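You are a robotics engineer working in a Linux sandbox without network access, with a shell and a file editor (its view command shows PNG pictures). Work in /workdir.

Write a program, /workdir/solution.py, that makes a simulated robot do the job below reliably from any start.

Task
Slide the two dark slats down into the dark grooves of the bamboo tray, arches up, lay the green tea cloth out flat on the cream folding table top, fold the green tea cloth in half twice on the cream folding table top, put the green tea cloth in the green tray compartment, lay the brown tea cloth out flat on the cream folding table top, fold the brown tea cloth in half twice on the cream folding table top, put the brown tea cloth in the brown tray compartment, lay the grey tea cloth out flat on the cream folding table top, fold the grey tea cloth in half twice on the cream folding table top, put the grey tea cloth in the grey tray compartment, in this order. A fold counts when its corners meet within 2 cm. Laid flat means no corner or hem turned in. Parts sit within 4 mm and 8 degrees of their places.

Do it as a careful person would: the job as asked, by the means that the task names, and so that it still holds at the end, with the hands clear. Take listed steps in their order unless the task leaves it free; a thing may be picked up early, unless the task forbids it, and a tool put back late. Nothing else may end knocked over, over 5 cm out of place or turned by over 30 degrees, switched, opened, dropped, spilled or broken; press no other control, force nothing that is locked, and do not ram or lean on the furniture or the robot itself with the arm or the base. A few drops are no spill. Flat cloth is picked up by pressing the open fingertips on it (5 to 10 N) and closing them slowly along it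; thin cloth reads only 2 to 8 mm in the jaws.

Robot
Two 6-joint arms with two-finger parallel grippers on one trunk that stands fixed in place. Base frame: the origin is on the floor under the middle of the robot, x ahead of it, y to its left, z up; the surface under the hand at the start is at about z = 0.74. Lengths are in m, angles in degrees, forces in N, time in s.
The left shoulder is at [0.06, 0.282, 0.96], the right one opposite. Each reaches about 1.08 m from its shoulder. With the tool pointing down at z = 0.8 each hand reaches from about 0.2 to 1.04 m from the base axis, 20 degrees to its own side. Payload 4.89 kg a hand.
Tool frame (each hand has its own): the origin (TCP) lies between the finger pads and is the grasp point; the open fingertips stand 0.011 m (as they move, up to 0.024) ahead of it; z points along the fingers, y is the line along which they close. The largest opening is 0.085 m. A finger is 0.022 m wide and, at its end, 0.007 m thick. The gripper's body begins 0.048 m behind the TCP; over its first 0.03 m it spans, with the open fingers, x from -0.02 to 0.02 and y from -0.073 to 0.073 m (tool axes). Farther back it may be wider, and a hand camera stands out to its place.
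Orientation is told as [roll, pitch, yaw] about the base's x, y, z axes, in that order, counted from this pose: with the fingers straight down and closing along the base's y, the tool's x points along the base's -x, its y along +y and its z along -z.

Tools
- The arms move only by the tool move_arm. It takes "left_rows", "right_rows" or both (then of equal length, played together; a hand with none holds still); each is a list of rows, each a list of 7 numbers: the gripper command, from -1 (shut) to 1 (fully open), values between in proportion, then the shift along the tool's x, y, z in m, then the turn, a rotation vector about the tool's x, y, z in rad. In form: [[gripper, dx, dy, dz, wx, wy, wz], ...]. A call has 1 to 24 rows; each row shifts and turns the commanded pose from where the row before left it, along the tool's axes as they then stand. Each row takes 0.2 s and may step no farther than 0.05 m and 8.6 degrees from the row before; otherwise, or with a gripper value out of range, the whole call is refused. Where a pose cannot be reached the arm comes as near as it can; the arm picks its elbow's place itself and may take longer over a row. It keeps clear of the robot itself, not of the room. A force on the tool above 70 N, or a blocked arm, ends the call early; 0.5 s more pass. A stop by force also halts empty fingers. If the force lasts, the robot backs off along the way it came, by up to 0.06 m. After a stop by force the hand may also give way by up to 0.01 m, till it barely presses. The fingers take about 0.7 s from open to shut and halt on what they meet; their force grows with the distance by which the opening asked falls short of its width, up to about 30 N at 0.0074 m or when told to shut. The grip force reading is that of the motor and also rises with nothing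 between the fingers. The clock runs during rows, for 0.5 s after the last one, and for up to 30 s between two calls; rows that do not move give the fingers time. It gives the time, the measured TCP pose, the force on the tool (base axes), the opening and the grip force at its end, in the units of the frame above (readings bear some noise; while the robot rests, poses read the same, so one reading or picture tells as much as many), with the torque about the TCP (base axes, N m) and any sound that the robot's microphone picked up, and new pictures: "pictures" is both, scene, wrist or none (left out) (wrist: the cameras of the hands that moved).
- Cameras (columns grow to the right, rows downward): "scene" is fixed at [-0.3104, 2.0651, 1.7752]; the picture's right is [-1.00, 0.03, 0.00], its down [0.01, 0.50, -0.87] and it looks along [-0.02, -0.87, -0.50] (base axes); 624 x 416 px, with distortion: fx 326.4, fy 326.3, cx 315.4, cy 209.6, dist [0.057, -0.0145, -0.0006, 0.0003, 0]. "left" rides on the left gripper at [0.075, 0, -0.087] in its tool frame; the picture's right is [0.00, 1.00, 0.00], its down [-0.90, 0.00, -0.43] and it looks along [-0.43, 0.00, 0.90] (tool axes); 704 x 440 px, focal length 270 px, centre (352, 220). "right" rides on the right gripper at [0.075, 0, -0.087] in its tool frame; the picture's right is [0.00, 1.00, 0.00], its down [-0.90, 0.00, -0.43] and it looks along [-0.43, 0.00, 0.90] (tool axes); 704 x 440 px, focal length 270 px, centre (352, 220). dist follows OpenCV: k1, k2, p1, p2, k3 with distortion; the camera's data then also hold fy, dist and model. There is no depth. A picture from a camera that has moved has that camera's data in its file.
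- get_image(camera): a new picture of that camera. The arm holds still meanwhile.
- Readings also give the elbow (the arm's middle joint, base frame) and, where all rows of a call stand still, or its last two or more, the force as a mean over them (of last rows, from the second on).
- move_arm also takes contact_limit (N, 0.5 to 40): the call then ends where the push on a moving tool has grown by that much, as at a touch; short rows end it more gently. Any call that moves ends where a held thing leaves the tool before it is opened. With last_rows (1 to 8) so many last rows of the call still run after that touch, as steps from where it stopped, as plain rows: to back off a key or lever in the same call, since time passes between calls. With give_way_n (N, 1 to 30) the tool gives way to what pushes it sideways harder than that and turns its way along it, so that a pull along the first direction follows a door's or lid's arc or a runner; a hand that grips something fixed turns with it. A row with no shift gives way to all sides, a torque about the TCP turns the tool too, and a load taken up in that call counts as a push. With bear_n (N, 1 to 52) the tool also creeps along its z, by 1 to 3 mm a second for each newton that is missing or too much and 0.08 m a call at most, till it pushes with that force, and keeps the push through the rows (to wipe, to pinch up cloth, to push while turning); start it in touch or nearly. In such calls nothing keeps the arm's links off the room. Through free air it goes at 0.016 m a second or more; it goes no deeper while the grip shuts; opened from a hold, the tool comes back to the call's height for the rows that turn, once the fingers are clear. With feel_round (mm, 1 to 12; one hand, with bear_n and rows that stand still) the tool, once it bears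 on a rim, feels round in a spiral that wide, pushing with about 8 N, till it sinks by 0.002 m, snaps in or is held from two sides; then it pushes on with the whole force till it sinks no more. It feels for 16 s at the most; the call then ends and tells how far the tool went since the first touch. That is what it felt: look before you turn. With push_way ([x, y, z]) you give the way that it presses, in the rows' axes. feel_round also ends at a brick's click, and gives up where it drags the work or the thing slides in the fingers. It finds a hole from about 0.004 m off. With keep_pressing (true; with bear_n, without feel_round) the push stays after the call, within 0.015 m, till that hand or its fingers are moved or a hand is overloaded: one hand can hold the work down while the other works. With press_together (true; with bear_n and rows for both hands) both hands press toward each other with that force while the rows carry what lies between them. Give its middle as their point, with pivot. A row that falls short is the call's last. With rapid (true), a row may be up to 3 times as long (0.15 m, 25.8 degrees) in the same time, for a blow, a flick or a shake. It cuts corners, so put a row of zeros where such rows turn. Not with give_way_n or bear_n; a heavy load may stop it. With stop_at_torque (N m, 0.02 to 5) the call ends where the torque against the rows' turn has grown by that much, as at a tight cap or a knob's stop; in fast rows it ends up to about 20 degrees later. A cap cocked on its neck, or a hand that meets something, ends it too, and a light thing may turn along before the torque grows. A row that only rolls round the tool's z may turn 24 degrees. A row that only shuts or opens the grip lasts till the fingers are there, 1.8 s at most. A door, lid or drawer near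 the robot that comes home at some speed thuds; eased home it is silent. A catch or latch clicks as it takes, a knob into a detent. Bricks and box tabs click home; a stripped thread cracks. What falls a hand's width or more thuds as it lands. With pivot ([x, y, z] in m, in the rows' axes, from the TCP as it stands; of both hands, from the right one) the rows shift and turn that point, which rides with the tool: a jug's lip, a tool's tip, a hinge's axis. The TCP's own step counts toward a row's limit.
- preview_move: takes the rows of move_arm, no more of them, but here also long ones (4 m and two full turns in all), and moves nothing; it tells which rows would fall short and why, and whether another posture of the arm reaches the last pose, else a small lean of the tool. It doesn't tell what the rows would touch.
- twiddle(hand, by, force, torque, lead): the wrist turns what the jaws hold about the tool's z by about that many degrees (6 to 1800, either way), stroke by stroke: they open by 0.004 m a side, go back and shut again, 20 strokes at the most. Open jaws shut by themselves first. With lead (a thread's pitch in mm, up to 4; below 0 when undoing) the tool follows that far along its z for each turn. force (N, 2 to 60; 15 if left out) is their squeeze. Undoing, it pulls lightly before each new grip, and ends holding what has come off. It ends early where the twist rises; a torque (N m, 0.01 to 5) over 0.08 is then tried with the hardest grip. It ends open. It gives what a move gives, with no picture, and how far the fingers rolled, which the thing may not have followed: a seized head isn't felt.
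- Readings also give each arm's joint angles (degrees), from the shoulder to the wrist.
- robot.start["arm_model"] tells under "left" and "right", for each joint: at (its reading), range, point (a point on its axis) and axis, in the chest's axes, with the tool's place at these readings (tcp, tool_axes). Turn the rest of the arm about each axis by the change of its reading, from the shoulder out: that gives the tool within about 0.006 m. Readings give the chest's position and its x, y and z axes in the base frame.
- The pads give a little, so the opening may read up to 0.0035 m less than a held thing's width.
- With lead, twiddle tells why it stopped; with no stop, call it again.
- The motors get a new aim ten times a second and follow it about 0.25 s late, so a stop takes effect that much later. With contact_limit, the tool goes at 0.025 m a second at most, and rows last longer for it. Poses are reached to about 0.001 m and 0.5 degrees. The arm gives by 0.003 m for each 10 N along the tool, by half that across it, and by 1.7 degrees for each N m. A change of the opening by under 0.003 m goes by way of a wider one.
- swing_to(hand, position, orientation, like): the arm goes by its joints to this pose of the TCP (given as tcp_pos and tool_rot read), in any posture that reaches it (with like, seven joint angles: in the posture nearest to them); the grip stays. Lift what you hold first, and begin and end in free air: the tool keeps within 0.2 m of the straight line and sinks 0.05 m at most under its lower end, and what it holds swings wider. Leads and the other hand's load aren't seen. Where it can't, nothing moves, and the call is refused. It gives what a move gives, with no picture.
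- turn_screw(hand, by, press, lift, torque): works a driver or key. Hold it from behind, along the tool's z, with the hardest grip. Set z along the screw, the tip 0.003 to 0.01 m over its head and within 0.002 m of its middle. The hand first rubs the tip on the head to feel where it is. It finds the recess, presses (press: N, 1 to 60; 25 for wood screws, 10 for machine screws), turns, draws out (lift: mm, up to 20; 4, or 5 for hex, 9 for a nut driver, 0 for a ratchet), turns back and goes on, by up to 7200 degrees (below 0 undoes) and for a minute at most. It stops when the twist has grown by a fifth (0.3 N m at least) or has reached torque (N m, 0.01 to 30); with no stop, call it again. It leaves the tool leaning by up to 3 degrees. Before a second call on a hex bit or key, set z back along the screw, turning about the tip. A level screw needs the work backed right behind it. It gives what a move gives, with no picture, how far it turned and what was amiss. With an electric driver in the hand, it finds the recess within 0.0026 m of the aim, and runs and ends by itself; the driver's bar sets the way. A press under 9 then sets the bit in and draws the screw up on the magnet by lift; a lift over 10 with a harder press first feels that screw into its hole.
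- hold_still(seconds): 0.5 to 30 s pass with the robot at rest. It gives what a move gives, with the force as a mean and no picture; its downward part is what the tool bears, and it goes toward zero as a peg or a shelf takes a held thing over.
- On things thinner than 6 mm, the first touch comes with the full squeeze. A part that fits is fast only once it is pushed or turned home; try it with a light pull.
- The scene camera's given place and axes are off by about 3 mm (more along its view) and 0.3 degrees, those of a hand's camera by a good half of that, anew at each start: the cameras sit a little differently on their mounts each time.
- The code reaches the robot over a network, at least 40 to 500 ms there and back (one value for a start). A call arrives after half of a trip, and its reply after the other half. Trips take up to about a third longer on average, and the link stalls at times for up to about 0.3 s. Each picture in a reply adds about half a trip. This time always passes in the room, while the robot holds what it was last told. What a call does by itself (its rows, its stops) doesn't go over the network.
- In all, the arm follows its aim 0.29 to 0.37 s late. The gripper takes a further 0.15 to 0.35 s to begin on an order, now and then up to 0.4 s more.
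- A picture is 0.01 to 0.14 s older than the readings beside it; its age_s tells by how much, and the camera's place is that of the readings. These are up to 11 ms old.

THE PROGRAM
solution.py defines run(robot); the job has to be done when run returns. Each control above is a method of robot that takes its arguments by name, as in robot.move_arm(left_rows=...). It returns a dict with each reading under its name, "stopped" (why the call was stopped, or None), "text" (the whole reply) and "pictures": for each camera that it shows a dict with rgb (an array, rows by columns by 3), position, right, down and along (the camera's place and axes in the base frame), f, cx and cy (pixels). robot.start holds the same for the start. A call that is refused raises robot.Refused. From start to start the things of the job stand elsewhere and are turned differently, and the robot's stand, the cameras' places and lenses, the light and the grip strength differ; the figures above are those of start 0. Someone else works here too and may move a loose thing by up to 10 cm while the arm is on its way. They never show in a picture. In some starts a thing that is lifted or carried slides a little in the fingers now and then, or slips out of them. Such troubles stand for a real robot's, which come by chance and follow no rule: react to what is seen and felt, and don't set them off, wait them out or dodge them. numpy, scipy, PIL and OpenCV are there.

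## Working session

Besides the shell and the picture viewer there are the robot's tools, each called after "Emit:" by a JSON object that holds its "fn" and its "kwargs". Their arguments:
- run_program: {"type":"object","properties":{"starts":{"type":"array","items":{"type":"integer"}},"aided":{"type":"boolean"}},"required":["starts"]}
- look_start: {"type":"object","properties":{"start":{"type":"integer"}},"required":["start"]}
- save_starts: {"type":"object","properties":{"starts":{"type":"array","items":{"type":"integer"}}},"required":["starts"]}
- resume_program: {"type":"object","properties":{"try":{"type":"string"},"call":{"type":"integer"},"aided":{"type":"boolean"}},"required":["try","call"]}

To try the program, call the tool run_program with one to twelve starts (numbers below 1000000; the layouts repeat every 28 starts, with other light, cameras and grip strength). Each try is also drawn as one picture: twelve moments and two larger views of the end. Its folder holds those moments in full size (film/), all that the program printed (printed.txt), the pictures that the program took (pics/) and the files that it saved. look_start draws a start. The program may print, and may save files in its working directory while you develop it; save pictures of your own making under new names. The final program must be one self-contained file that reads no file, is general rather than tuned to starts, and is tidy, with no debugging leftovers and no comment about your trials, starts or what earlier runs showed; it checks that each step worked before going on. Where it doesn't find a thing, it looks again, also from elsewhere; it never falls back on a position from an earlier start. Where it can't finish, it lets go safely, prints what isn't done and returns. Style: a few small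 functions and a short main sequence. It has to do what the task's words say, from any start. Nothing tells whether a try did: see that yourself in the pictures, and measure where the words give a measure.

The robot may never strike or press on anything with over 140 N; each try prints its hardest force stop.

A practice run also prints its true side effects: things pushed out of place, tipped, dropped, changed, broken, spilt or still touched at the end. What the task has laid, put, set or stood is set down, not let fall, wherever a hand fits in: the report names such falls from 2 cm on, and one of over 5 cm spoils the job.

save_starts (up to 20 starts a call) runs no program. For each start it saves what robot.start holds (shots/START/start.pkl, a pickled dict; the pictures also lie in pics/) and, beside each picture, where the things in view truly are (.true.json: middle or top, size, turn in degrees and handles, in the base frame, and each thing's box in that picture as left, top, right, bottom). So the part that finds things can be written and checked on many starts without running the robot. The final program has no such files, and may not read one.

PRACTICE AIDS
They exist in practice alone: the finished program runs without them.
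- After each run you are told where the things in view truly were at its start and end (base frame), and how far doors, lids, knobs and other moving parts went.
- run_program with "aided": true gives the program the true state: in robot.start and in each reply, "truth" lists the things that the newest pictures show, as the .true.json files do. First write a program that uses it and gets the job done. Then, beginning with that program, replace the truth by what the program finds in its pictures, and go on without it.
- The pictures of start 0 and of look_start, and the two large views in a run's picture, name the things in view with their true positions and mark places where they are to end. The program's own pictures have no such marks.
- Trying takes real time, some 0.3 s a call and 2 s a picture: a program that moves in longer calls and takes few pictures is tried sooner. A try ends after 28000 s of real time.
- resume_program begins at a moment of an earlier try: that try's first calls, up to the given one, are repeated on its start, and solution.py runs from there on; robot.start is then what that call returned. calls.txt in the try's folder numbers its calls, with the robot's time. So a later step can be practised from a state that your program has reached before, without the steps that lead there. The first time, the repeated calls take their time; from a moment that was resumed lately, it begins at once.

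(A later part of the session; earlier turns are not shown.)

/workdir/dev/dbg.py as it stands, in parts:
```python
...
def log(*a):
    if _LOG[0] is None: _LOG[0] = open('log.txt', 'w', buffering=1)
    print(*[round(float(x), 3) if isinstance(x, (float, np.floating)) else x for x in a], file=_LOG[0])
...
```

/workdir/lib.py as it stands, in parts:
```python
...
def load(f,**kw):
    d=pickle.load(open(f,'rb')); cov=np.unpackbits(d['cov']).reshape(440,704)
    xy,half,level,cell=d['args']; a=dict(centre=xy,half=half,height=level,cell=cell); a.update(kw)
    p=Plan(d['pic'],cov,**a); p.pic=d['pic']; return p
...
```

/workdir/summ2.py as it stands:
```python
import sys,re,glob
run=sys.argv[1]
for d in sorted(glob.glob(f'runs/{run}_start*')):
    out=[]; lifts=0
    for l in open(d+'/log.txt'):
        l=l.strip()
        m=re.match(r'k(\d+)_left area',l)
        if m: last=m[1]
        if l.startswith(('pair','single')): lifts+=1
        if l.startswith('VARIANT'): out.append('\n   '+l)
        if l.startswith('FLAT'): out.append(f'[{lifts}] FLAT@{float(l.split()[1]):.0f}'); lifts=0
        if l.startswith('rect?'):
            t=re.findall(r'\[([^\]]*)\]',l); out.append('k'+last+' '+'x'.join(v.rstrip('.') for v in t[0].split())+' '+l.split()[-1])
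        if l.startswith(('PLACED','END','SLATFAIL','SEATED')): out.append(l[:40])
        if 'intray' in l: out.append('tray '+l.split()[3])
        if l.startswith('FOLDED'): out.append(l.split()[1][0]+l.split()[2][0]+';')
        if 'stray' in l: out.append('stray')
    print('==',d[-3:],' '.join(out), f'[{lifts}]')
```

View /workdir/v/a.jpg

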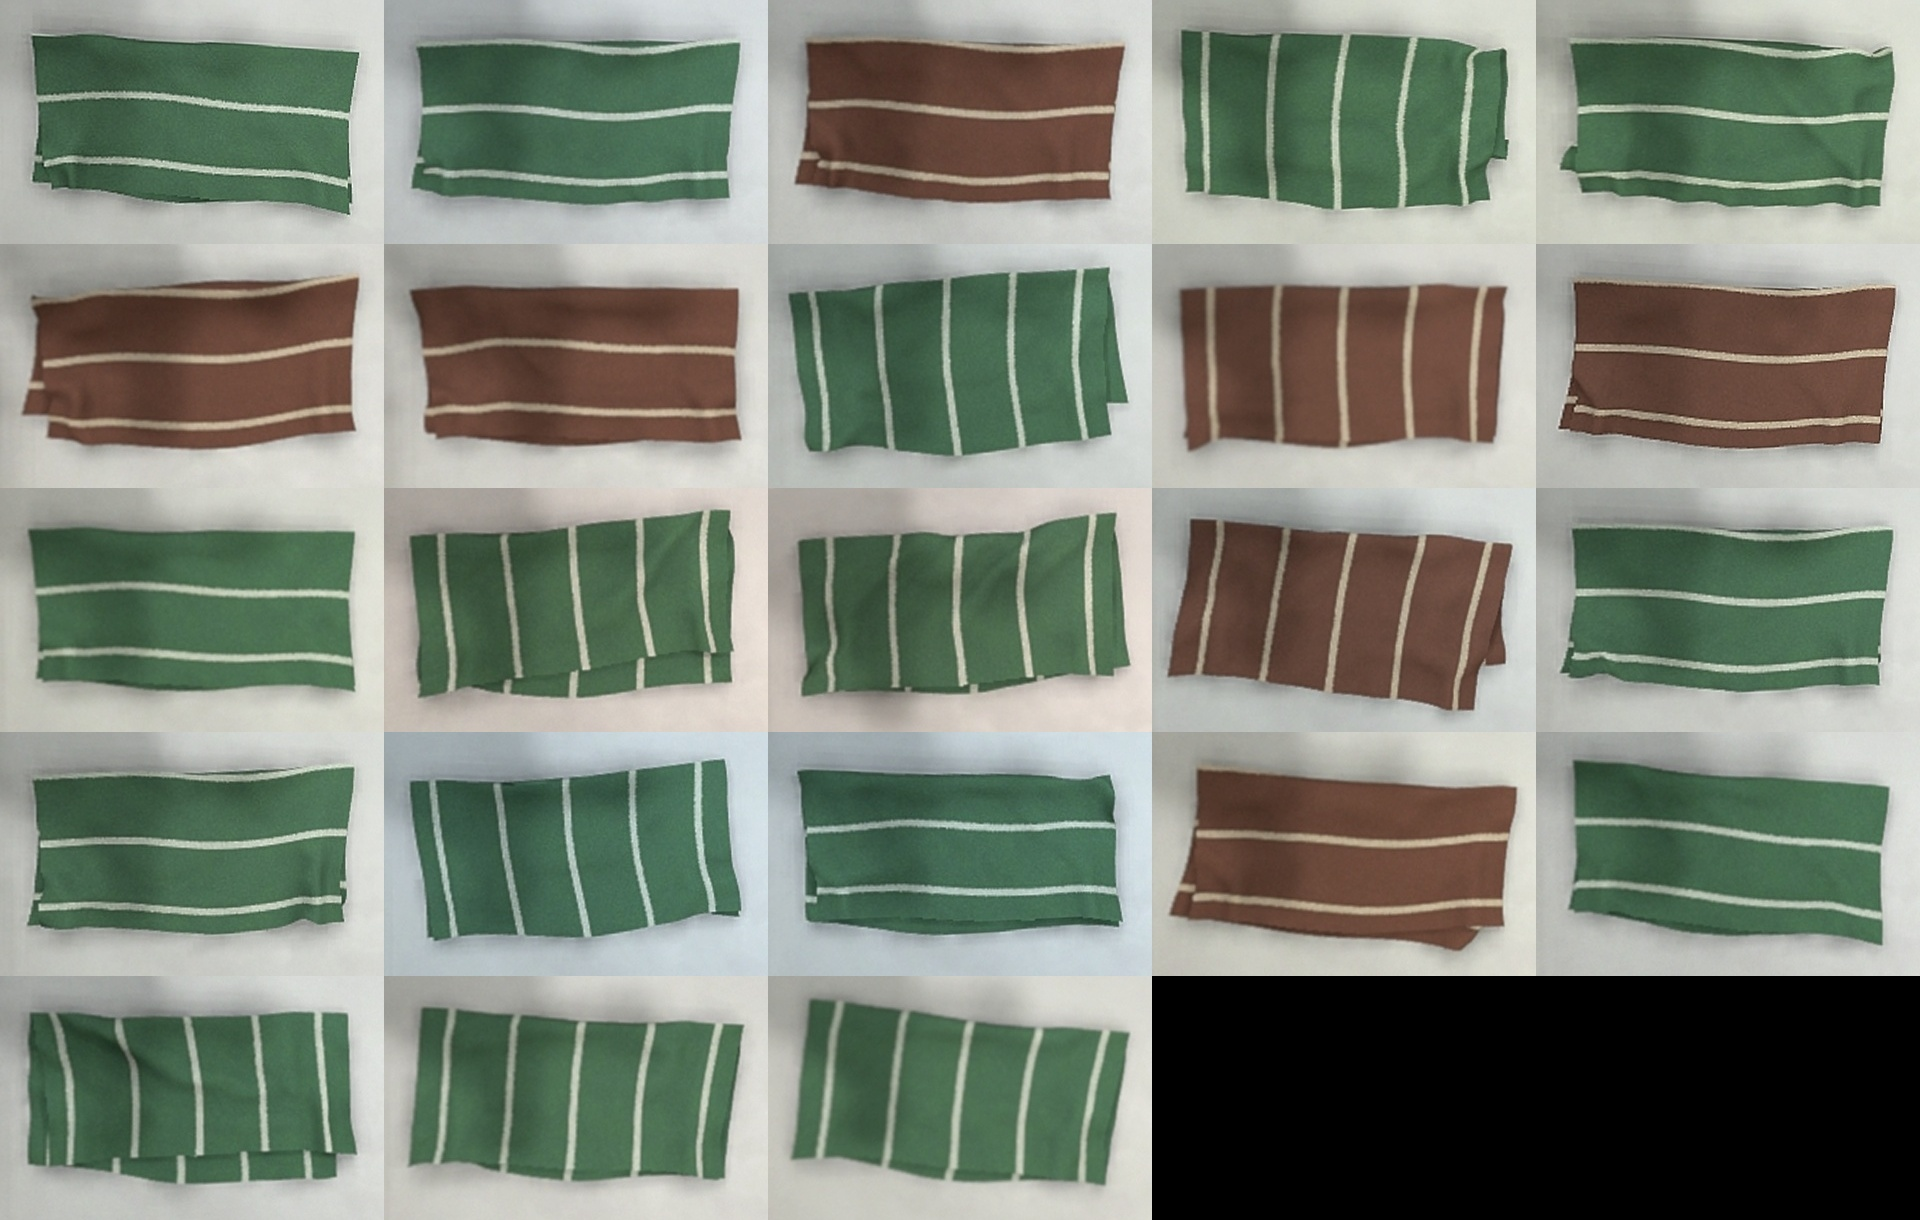

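```bash
cd /workdir; cat > crop.py <<'E'
import sys,glob,pickle,numpy as np,cv2,os
if os.path.exists('/workdir/v/a.jpg'): os.remove('/workdir/v/a.jpg')
cols=int(sys.argv[1]); x0,y0,x1,y1=map(int,sys.argv[2].split(',')); s=float(sys.argv[3]); ims=[]
for a in sys.argv[4:]:
  for f in sorted(glob.glob(f'/workdir/runs/{a}*.pkl')):
    im=pickle.load(open(f,'rb'))['pic']['rgb'][y0:y1,x0:x1].astype(float); im=255*np.clip(im*0.9/np.percentile(im,97),0,1)**0.75
    im=cv2.resize(im[...,::-1].astype(np.uint8),None,fx=s,fy=s,interpolation=cv2.INTER_CUBIC); cv2.putText(im,f[14:-4].replace('_start',' s'),(3,14),0,0.5,(0,255,255),1); ims.append(im)
while len(ims)%cols: ims.append(ims[0]*0)
cv2.imwrite('/workdir/v/a.jpg',np.vstack([np.hstack(ims[i:i+cols]) for i in range(0,len(ims),cols)]))
E
python3 crop.py 3 60,20,700,300 1.0 $(python3 lst.py 020 0 4 v=0 side1) $(python3 lst.py 020 0 4 v=1 side1) $(python3 lst.py 020 0 4 v=2 side1)
```

```text
(no output)
```

View /workdir/v/a.jpg

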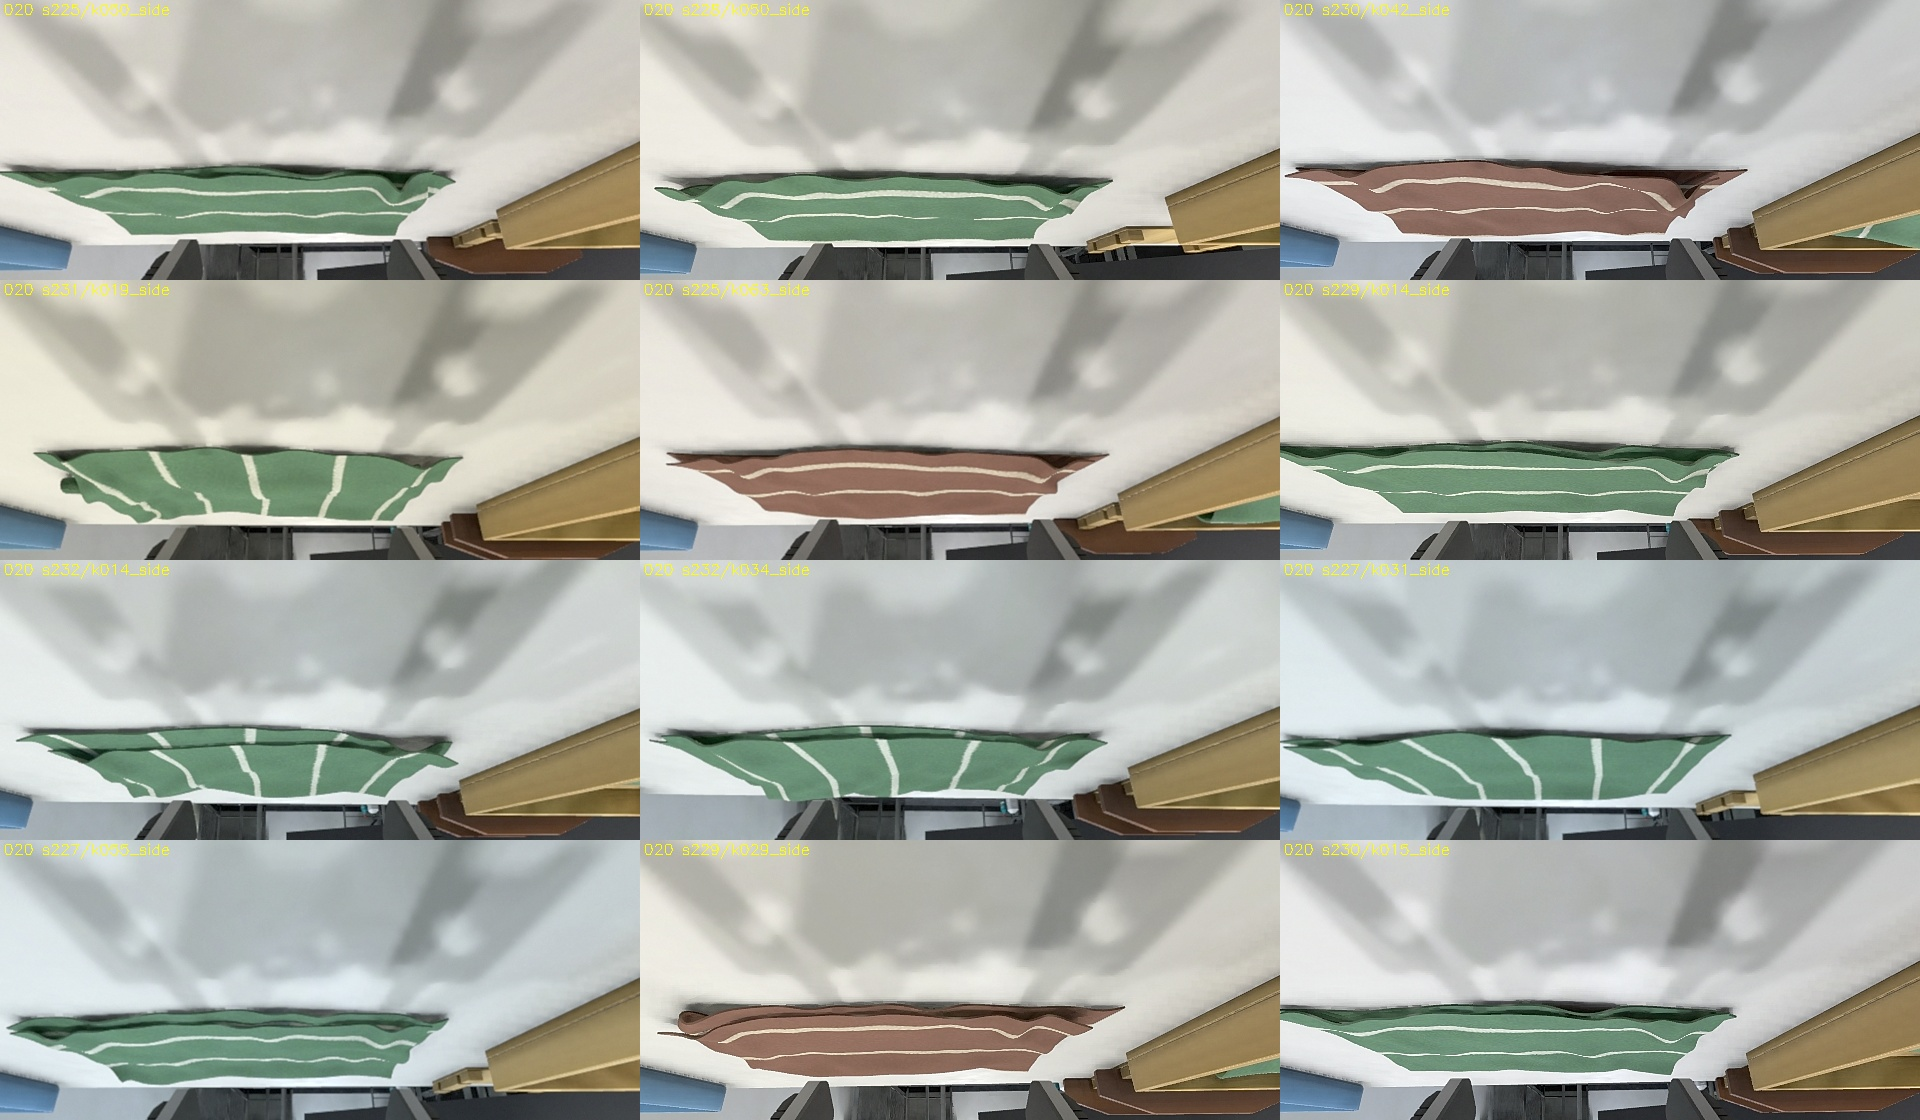

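```bash
cd /workdir; python3 - <<E
s=open('crop.py').read().replace("['rgb'][y0:y1,x0:x1].astype(float)","['rgb'][y0:y1,x0:x1][::-1,::-1].astype(float)"); open('crop.py','w').write(s)
E
python3 crop.py 4 170,110,570,280 1.2 $(python3 lst.py 020 0 24 v=0 side2) $(python3 lst.py 020 0 24 v=1 side2) $(python3 lst.py 020 0 24 v=2 side2)
```

```text
(no output)
```

View /workdir/v/a.jpg

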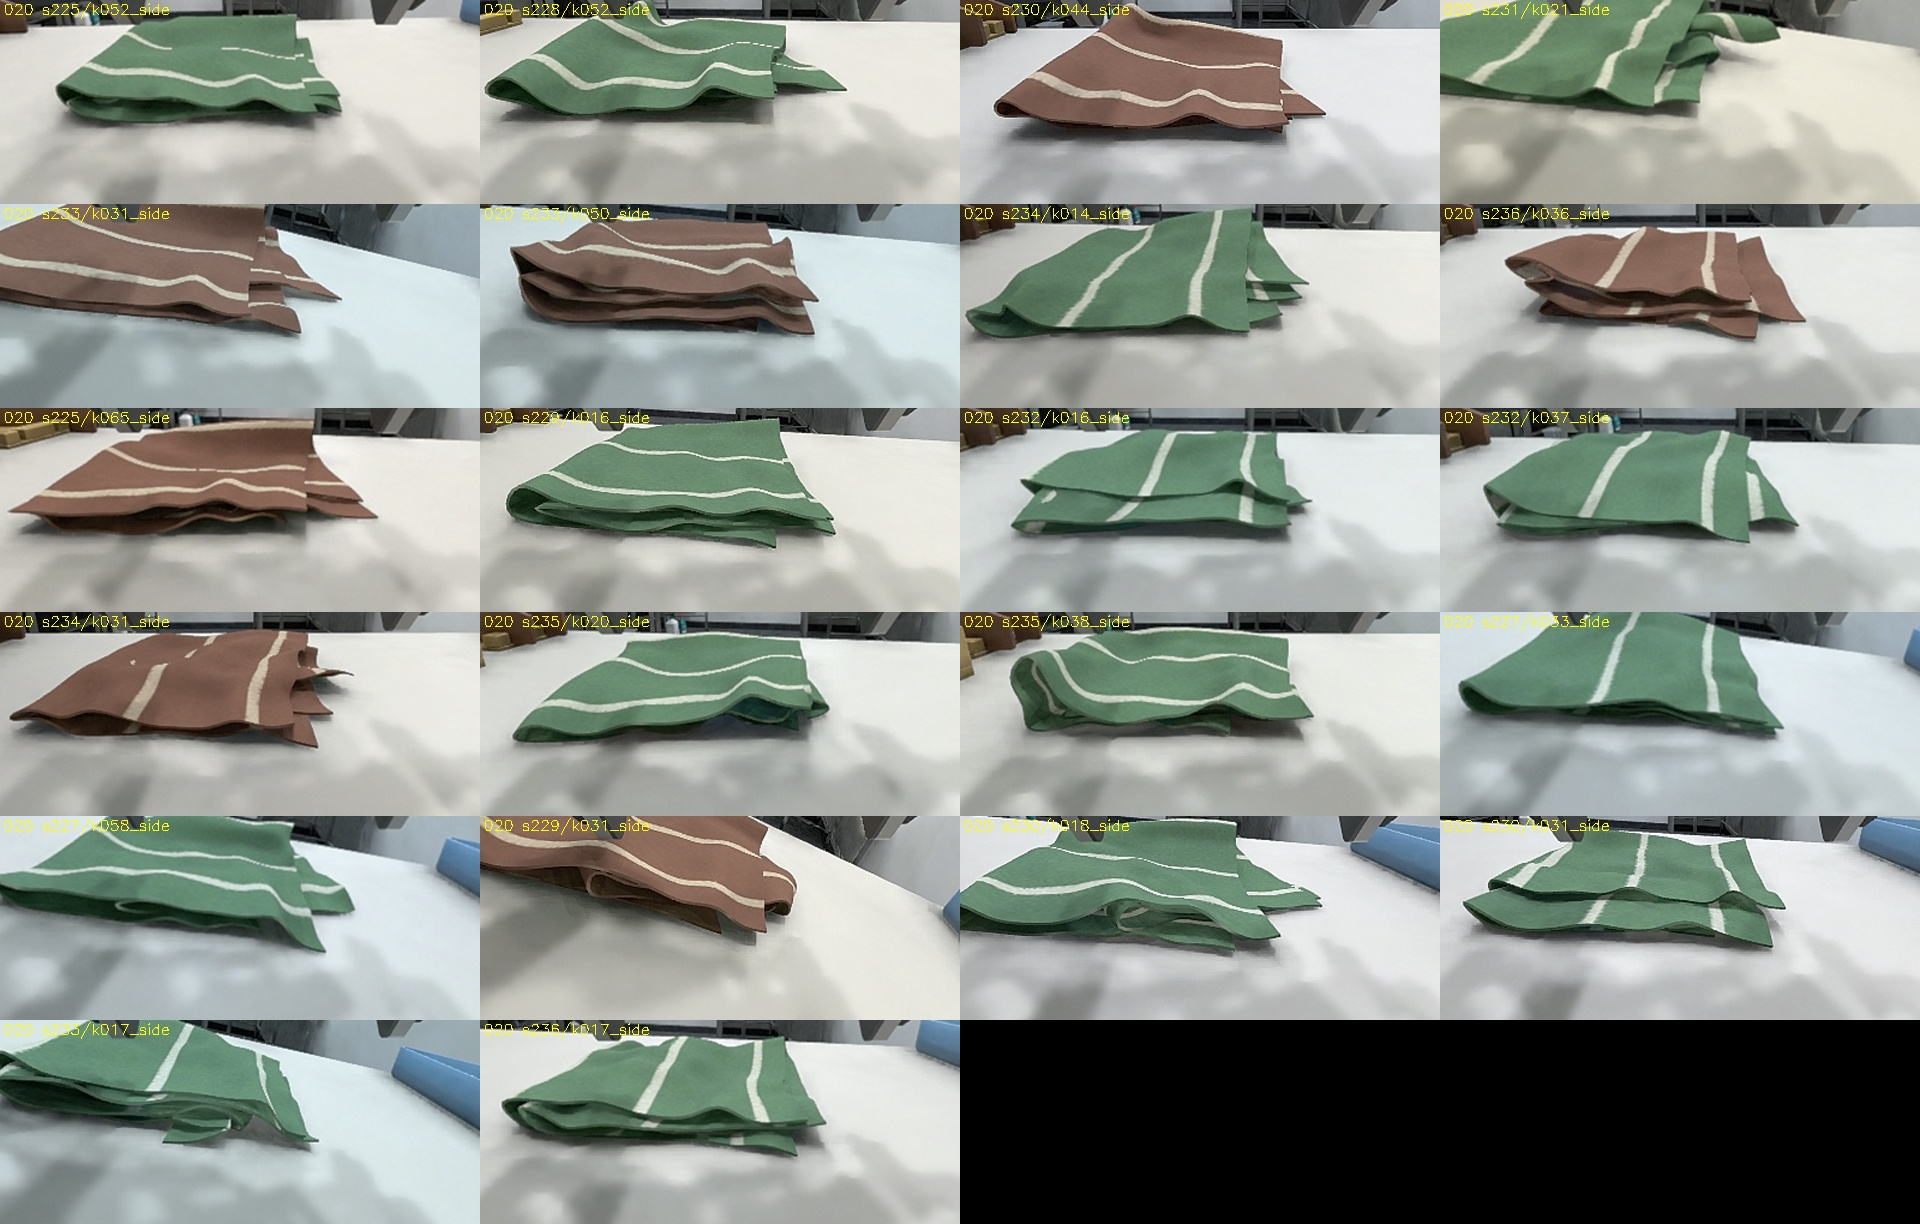

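```bash
cd /workdir; nproc; which gcc g++ clang; python3 -c "import numba" ; python3 -c "import mujoco"; python3 - <<E
import glob,re
for d in sorted(glob.glob('runs/020_start*')):
    L=open(d+'/log.txt').read().split('\n'); st=None; out=[]
    for l in L:
        if l.startswith('VARIANT'): v=l[8:]
        if l.startswith('FLAT'): st=[]; 
        if st is not None and l.startswith('pinch'): st.append('/'.join(re.findall(r': ([-\d.]+)',l)))
        if st is not None and l.startswith('room'): st.append('lean'+l.split()[1])
        m=re.match(r'(k\d+)_left area',l)
        if m: last=m[1]
        if l.startswith('FOLDED'): print(d[-3:],last,v,st); st=None
E
sed -n '/FLAT 206/,/PLACED 309/p' runs/020_start236/log.txt | cut -c1-170
```

```text
2
225 k051 0 0.035 ['2.4/1.9', 'lean12', '3.5/2.3']
225 k064 1 0.035 ['2.5/2.4', 'lean14', '2.8/3.5']
227 k032 2 0.035 ['2.5/1.9', 'lean14', '3.7/2.1']
227 k057 2 0.035 ['2.3/2.9', 'lean12', '2.2/5.7']
228 k051 0 0.05 ['2.4/2.1', 'lean16', '4.0/3.9']
229 k015 1 0.05 ['2.3/2.4', 'lean14', '5.2/3.5']
229 k030 2 0.05 ['2.6/2.3', 'lean14', '9.3/3.0']
230 k017 2 0.05 ['2.5/2.2', 'lean14', '7.7/3.7']
230 k030 2 0.05 ['2.5/2.4', 'lean12', '2.8/5.3']
230 k043 0 0.05 ['2.8/2.2', 'lean14', '3.8/2.9']
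231 k020 0 0.035 ['2.6/2.3', 'lean6', '2.0/1.6']
231 k033 0 0.035 ['2.2/2.6', 'lean14', '2.9/2.2']
232 k015 1 0.035 ['2.1/2.0', 'lean12', '3.2/2.7']
232 k036 1 0.035 ['2.5/2.4', 'lean16', '4.5/1.9']
233 k016 2 0.035 ['2.8/2.4', 'lean16', '4.4/3.4']
233 k030 0 0.035 ['2.3/2.4', 'lean12', '2.8/2.7']
233 k049 0 0.035 ['2.6/2.7', 'lean14', '3.2/4.4']
234 k013 0 0.05 ['2.3/2.1', 'lean6', '3.4/3.1']
234 k030 1 0.05 ['2.4/2.8', 'lean14', '7.6/2.7']
235 k019 1 0.05 ['2.0/1.7', 'lean16', '3.6/2.6']
235 k037 1 0.05 ['1.9/2.1', 'lean16', '3.7/2.9']
236 k016 2 0.05 ['2.2/2.4', 'lean16', '4.3/4.4']
236 k035 0 0.05 ['1.7/2.4', 'lean14', '4.4/3.3']which: no gcc in (/usr/local/sbin:/usr/local/bin:/usr/sbin:/usr/bin:/sbin:/bin)
which: no g++ in (/usr/local/sbin:/usr/local/bin:/usr/sbin:/usr/bin:/sbin:/bin)
which: no clang in (/usr/local/sbin:/usr/local/bin:/usr/sbin:/usr/bin:/sbin:/bin)
Traceback (most recent call last):
  File "<string>", line 1, in <module>
    import numba
ModuleNotFoundError: No module named 'numba'
```

```bash
cd /workdir; python3 -m pip list 2>/dev/null | head -50; awk '/^FLAT/{p=1} p{print} /^PLACED/{exit}' runs/020_start236/log.txt | cut -c1-170
```

```text
FLAT 205.7
  #92 t209 n7 3.1/3s R 0.577 0.092 h0.069 y40 l0 w34.7 L 0.748 0.237 h0.072 y-141 l0 e[1 4 2] w35.2
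  #93 t210 n3 1.6/3s R 0.577 0.091 h0.004 y40 l0 w34.7 L 0.746 0.231 h0.004 y-140 l0 w35.2
  #94 t214 n14 3.7/16s R 0.577 0.091 h0.002 y40 l0 w2.2 F[0.7 0.5 6.5] L 0.746 0.231 h0.002 y-140 l0 w2.4 F[ 0.5 -1.3  5.9]
  #95 t215 n2 1.3/6s R 0.577 0.090 h0.024 y40 l0 e[ 0 -1 -3] w2.2 L 0.746 0.231 h0.025 y-140 l0 w2.4
pinch {'right': 2.2, 'left': 2.4}
  #96 t217 n4 1.7/10s R 0.580 0.095 h0.128 y39 l0 w2.2 L 0.746 0.231 h0.128 y-140 l0 w2.4
  #97 t220 n4 2.6/11s R 0.673 -0.016 h0.136 y39 l0 e[2 3 0] w2.2 L 0.838 0.118 h0.135 y-141 l0 w2.4
  #98 t224 n12 4.2/20s R 0.554 0.126 h0.007 y39 l43 w2.2 L 0.721 0.262 h0.007 y-141 l43 w2.4
  #99 t226 n5 1.9/7s R 0.557 0.122 h0.012 y39 l43 w14.6 L 0.724 0.259 h0.011 y-141 l43 w14.5
  #100 t228 n8 2.6/6s R 0.526 0.160 h0.033 y39 l43 w14.6 L 0.692 0.297 h0.031 y-141 l43 w14.5
  #101 t230 n2 1.3/2s L 0.693 0.298 h0.106 y-141 l43 e[ 1  2 -4] w14.5 R 0.525 0.160 h0.110 y39 l43 w14.6
  #102 t232 n7 2.3/3s L 0.631 0.126 h0.237 y-135 l10 w85.3 R 0.523 -0.139 h0.128 y45 l0 w14.6
k014_left area 0.495
  #104 t235 n6 3.1/3s L 0.699 0.391 h0.221 y-135 l0 w85.3
  #105 t238 n8 2.5/3s R 0.685 0.089 h0.083 y129 l45 e[-1  0  3] w85.5
  #106 t239 n2 1.3/1s R 0.687 0.090 h0.040 y129 l45 w85.5
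k015_side
  #108 t241 n2 1.7/1s R 0.685 0.090 h0.109 y129 l45 w85.5
  #109 t242 n5 1.9/3s R 0.685 0.090 h0.117 y129 l0 e[-1  1 -3] w85.5
rect? [250. 128.] [122. 247. 118. 241.] 39 0.926
room 16 [np.True_, np.True_]
  #110 t245 n8 2.6/3s R 0.702 0.115 h0.070 y129 l0 w50.6 L 0.645 0.181 h0.069 y-50 l16 w50.2
  #111 t247 n3 1.5/2s R 0.702 0.115 h0.004 y129 l0 w50.6 L 0.648 0.183 h0.006 y-50 l16 w50.2
  #112 t251 n18 4.5/26s R 0.702 0.115 h0.003 y129 l0 w4.3 F[ 0.3  0.9 10.3] L 0.650 0.182 h0.005 y-51 l16 w4.4 F[-1.7 -2.6 10.8]
  #113 t252 n2 1.3/8s R 0.703 0.114 h0.021 y129 l0 e[ 1 -1 -6] w4.3 F[-0.4  2.1 -0.4] L 0.649 0.182 h0.023 y-51 l16 e[ 0  0 -7] w4.4
pinch {'right': 4.3, 'left': 4.4}
  #114 t254 n4 1.7/8s R 0.699 0.119 h0.129 y129 l0 w4.3 L 0.648 0.182 h0.134 y-50 l16 w4.4
  #115 t257 n4 2.6/13s R 0.834 0.228 h0.136 y129 l25 w4.3 L 0.780 0.290 h0.141 y-50 l16 w4.4
  #116 t260 n12 3.4/19s R 0.690 0.111 h0.009 y129 l43 w4.3 L 0.639 0.173 h0.013 y-50 l46 w4.4
  #117 t263 n5 2.7/13s R 0.693 0.113 h0.014 y129 l43 w14.5 L 0.643 0.176 h0.018 y-50 l46 w14.2
  #118 t266 n9 2.7/9s R 0.655 0.082 h0.032 y129 l43 w14.5 L 0.604 0.144 h0.036 y-50 l46 w14.2
  #119 t267 n2 1.5/2s L 0.604 0.144 h0.111 y-50 l46 w14.2 R 0.653 0.081 h0.110 y129 l43 e[-3 -1  0] w14.5
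  #120 t270 n8 2.6/3s L 0.624 0.119 h0.159 y-135 l10 w85.0 R 0.519 -0.140 h0.130 y45 l0 e[-3 -1  0] w14.5
k016_left area 0.257
  #122 t273 n7 3.2/3s L 0.699 0.391 h0.221 y-135 l0 w85.0
  #123 t275 n8 2.6/3s R 0.744 0.162 h0.082 y131 l46 e[3 0 2] w85.2
  #124 t277 n2 1.3/1s R 0.741 0.161 h0.039 y132 l45 w85.2
k017_side
  #126 t278 n2 1.8/1s R 0.741 0.161 h0.110 y132 l45 w85.2
  #127 t280 n5 1.9/2s R 0.741 0.161 h0.120 y132 l0 w85.2
rect? [130. 129.] [115. 111. 121. 123.] 42 0.919
FOLDED True True 280.4
  #128 t282 n3 1.5/2s L 0.699 0.391 h0.221 y-135 l0 w85.0
  #129 t284 n8 2.5/3s R 0.537 -0.041 h0.135 y45 l10 e[ 1 -2 -3] w85.2
k018_right tray 2 [ 613.555 -193.683] 44.937
  #131 t286 n3 2.0/2s L 0.699 0.391 h0.221 y-135 l0 w85.0
  #132 t289 n8 2.5/3s R 0.655 0.145 h0.070 y-48 l5 w35.3
  #133 t290 n3 1.5/2s R 0.654 0.146 h0.006 y-48 l5 w35.3
  #134 t294 n14 3.7/17s R 0.667 0.159 h0.003 y-48 l5 e[-1  3 -4] w3.6 F[-0.9 -0.9  8. ]
  #135 t296 n2 1.4/6s R 0.668 0.159 h0.024 y-48 l5 e[ 0  0 -4] w3.6
pinch {'right': 3.6}
  #136 t298 n6 2.1/12s R 0.667 0.159 h0.174 y-48 l5 w3.6
  #137 t299 n4 1.7/8s R 0.584 0.011 h0.149 y-45 l0 w3.6
  #138 t302 n11 3.1/22s R 0.473 -0.101 h0.016 y-45 l20 w3.6
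  #139 t304 n4 1.7/13s R 0.472 -0.102 h0.018 y-45 l20 w18.4
  #140 t306 n3 1.5/5s R 0.461 -0.113 h0.036 y-45 l20 w18.4
  #141 t307 n2 1.3/1s R 0.461 -0.114 h0.110 y-45 l20 w18.4
  #142 t309 n8 2.5/2s R 0.535 -0.040 h0.138 y45 l10 w85.2
k019_right intray 1642 0.831 0
PLACED 309.4
```

```bash
cd /tmp; python3 -c "import mujoco; print(mujoco.__version__)" 2>&1 | tail -1; python3 -c "import scipy,numpy,cv2,sys;print(scipy.__version__,numpy.__version__,cv2.__version__,sys.version)"
```

```text
3.10.0
1.16.1 2.3.5 4.12.0 3.13.15 (main, Aug  5 2026, 12:25:43) [GCC 15.3.0]
```

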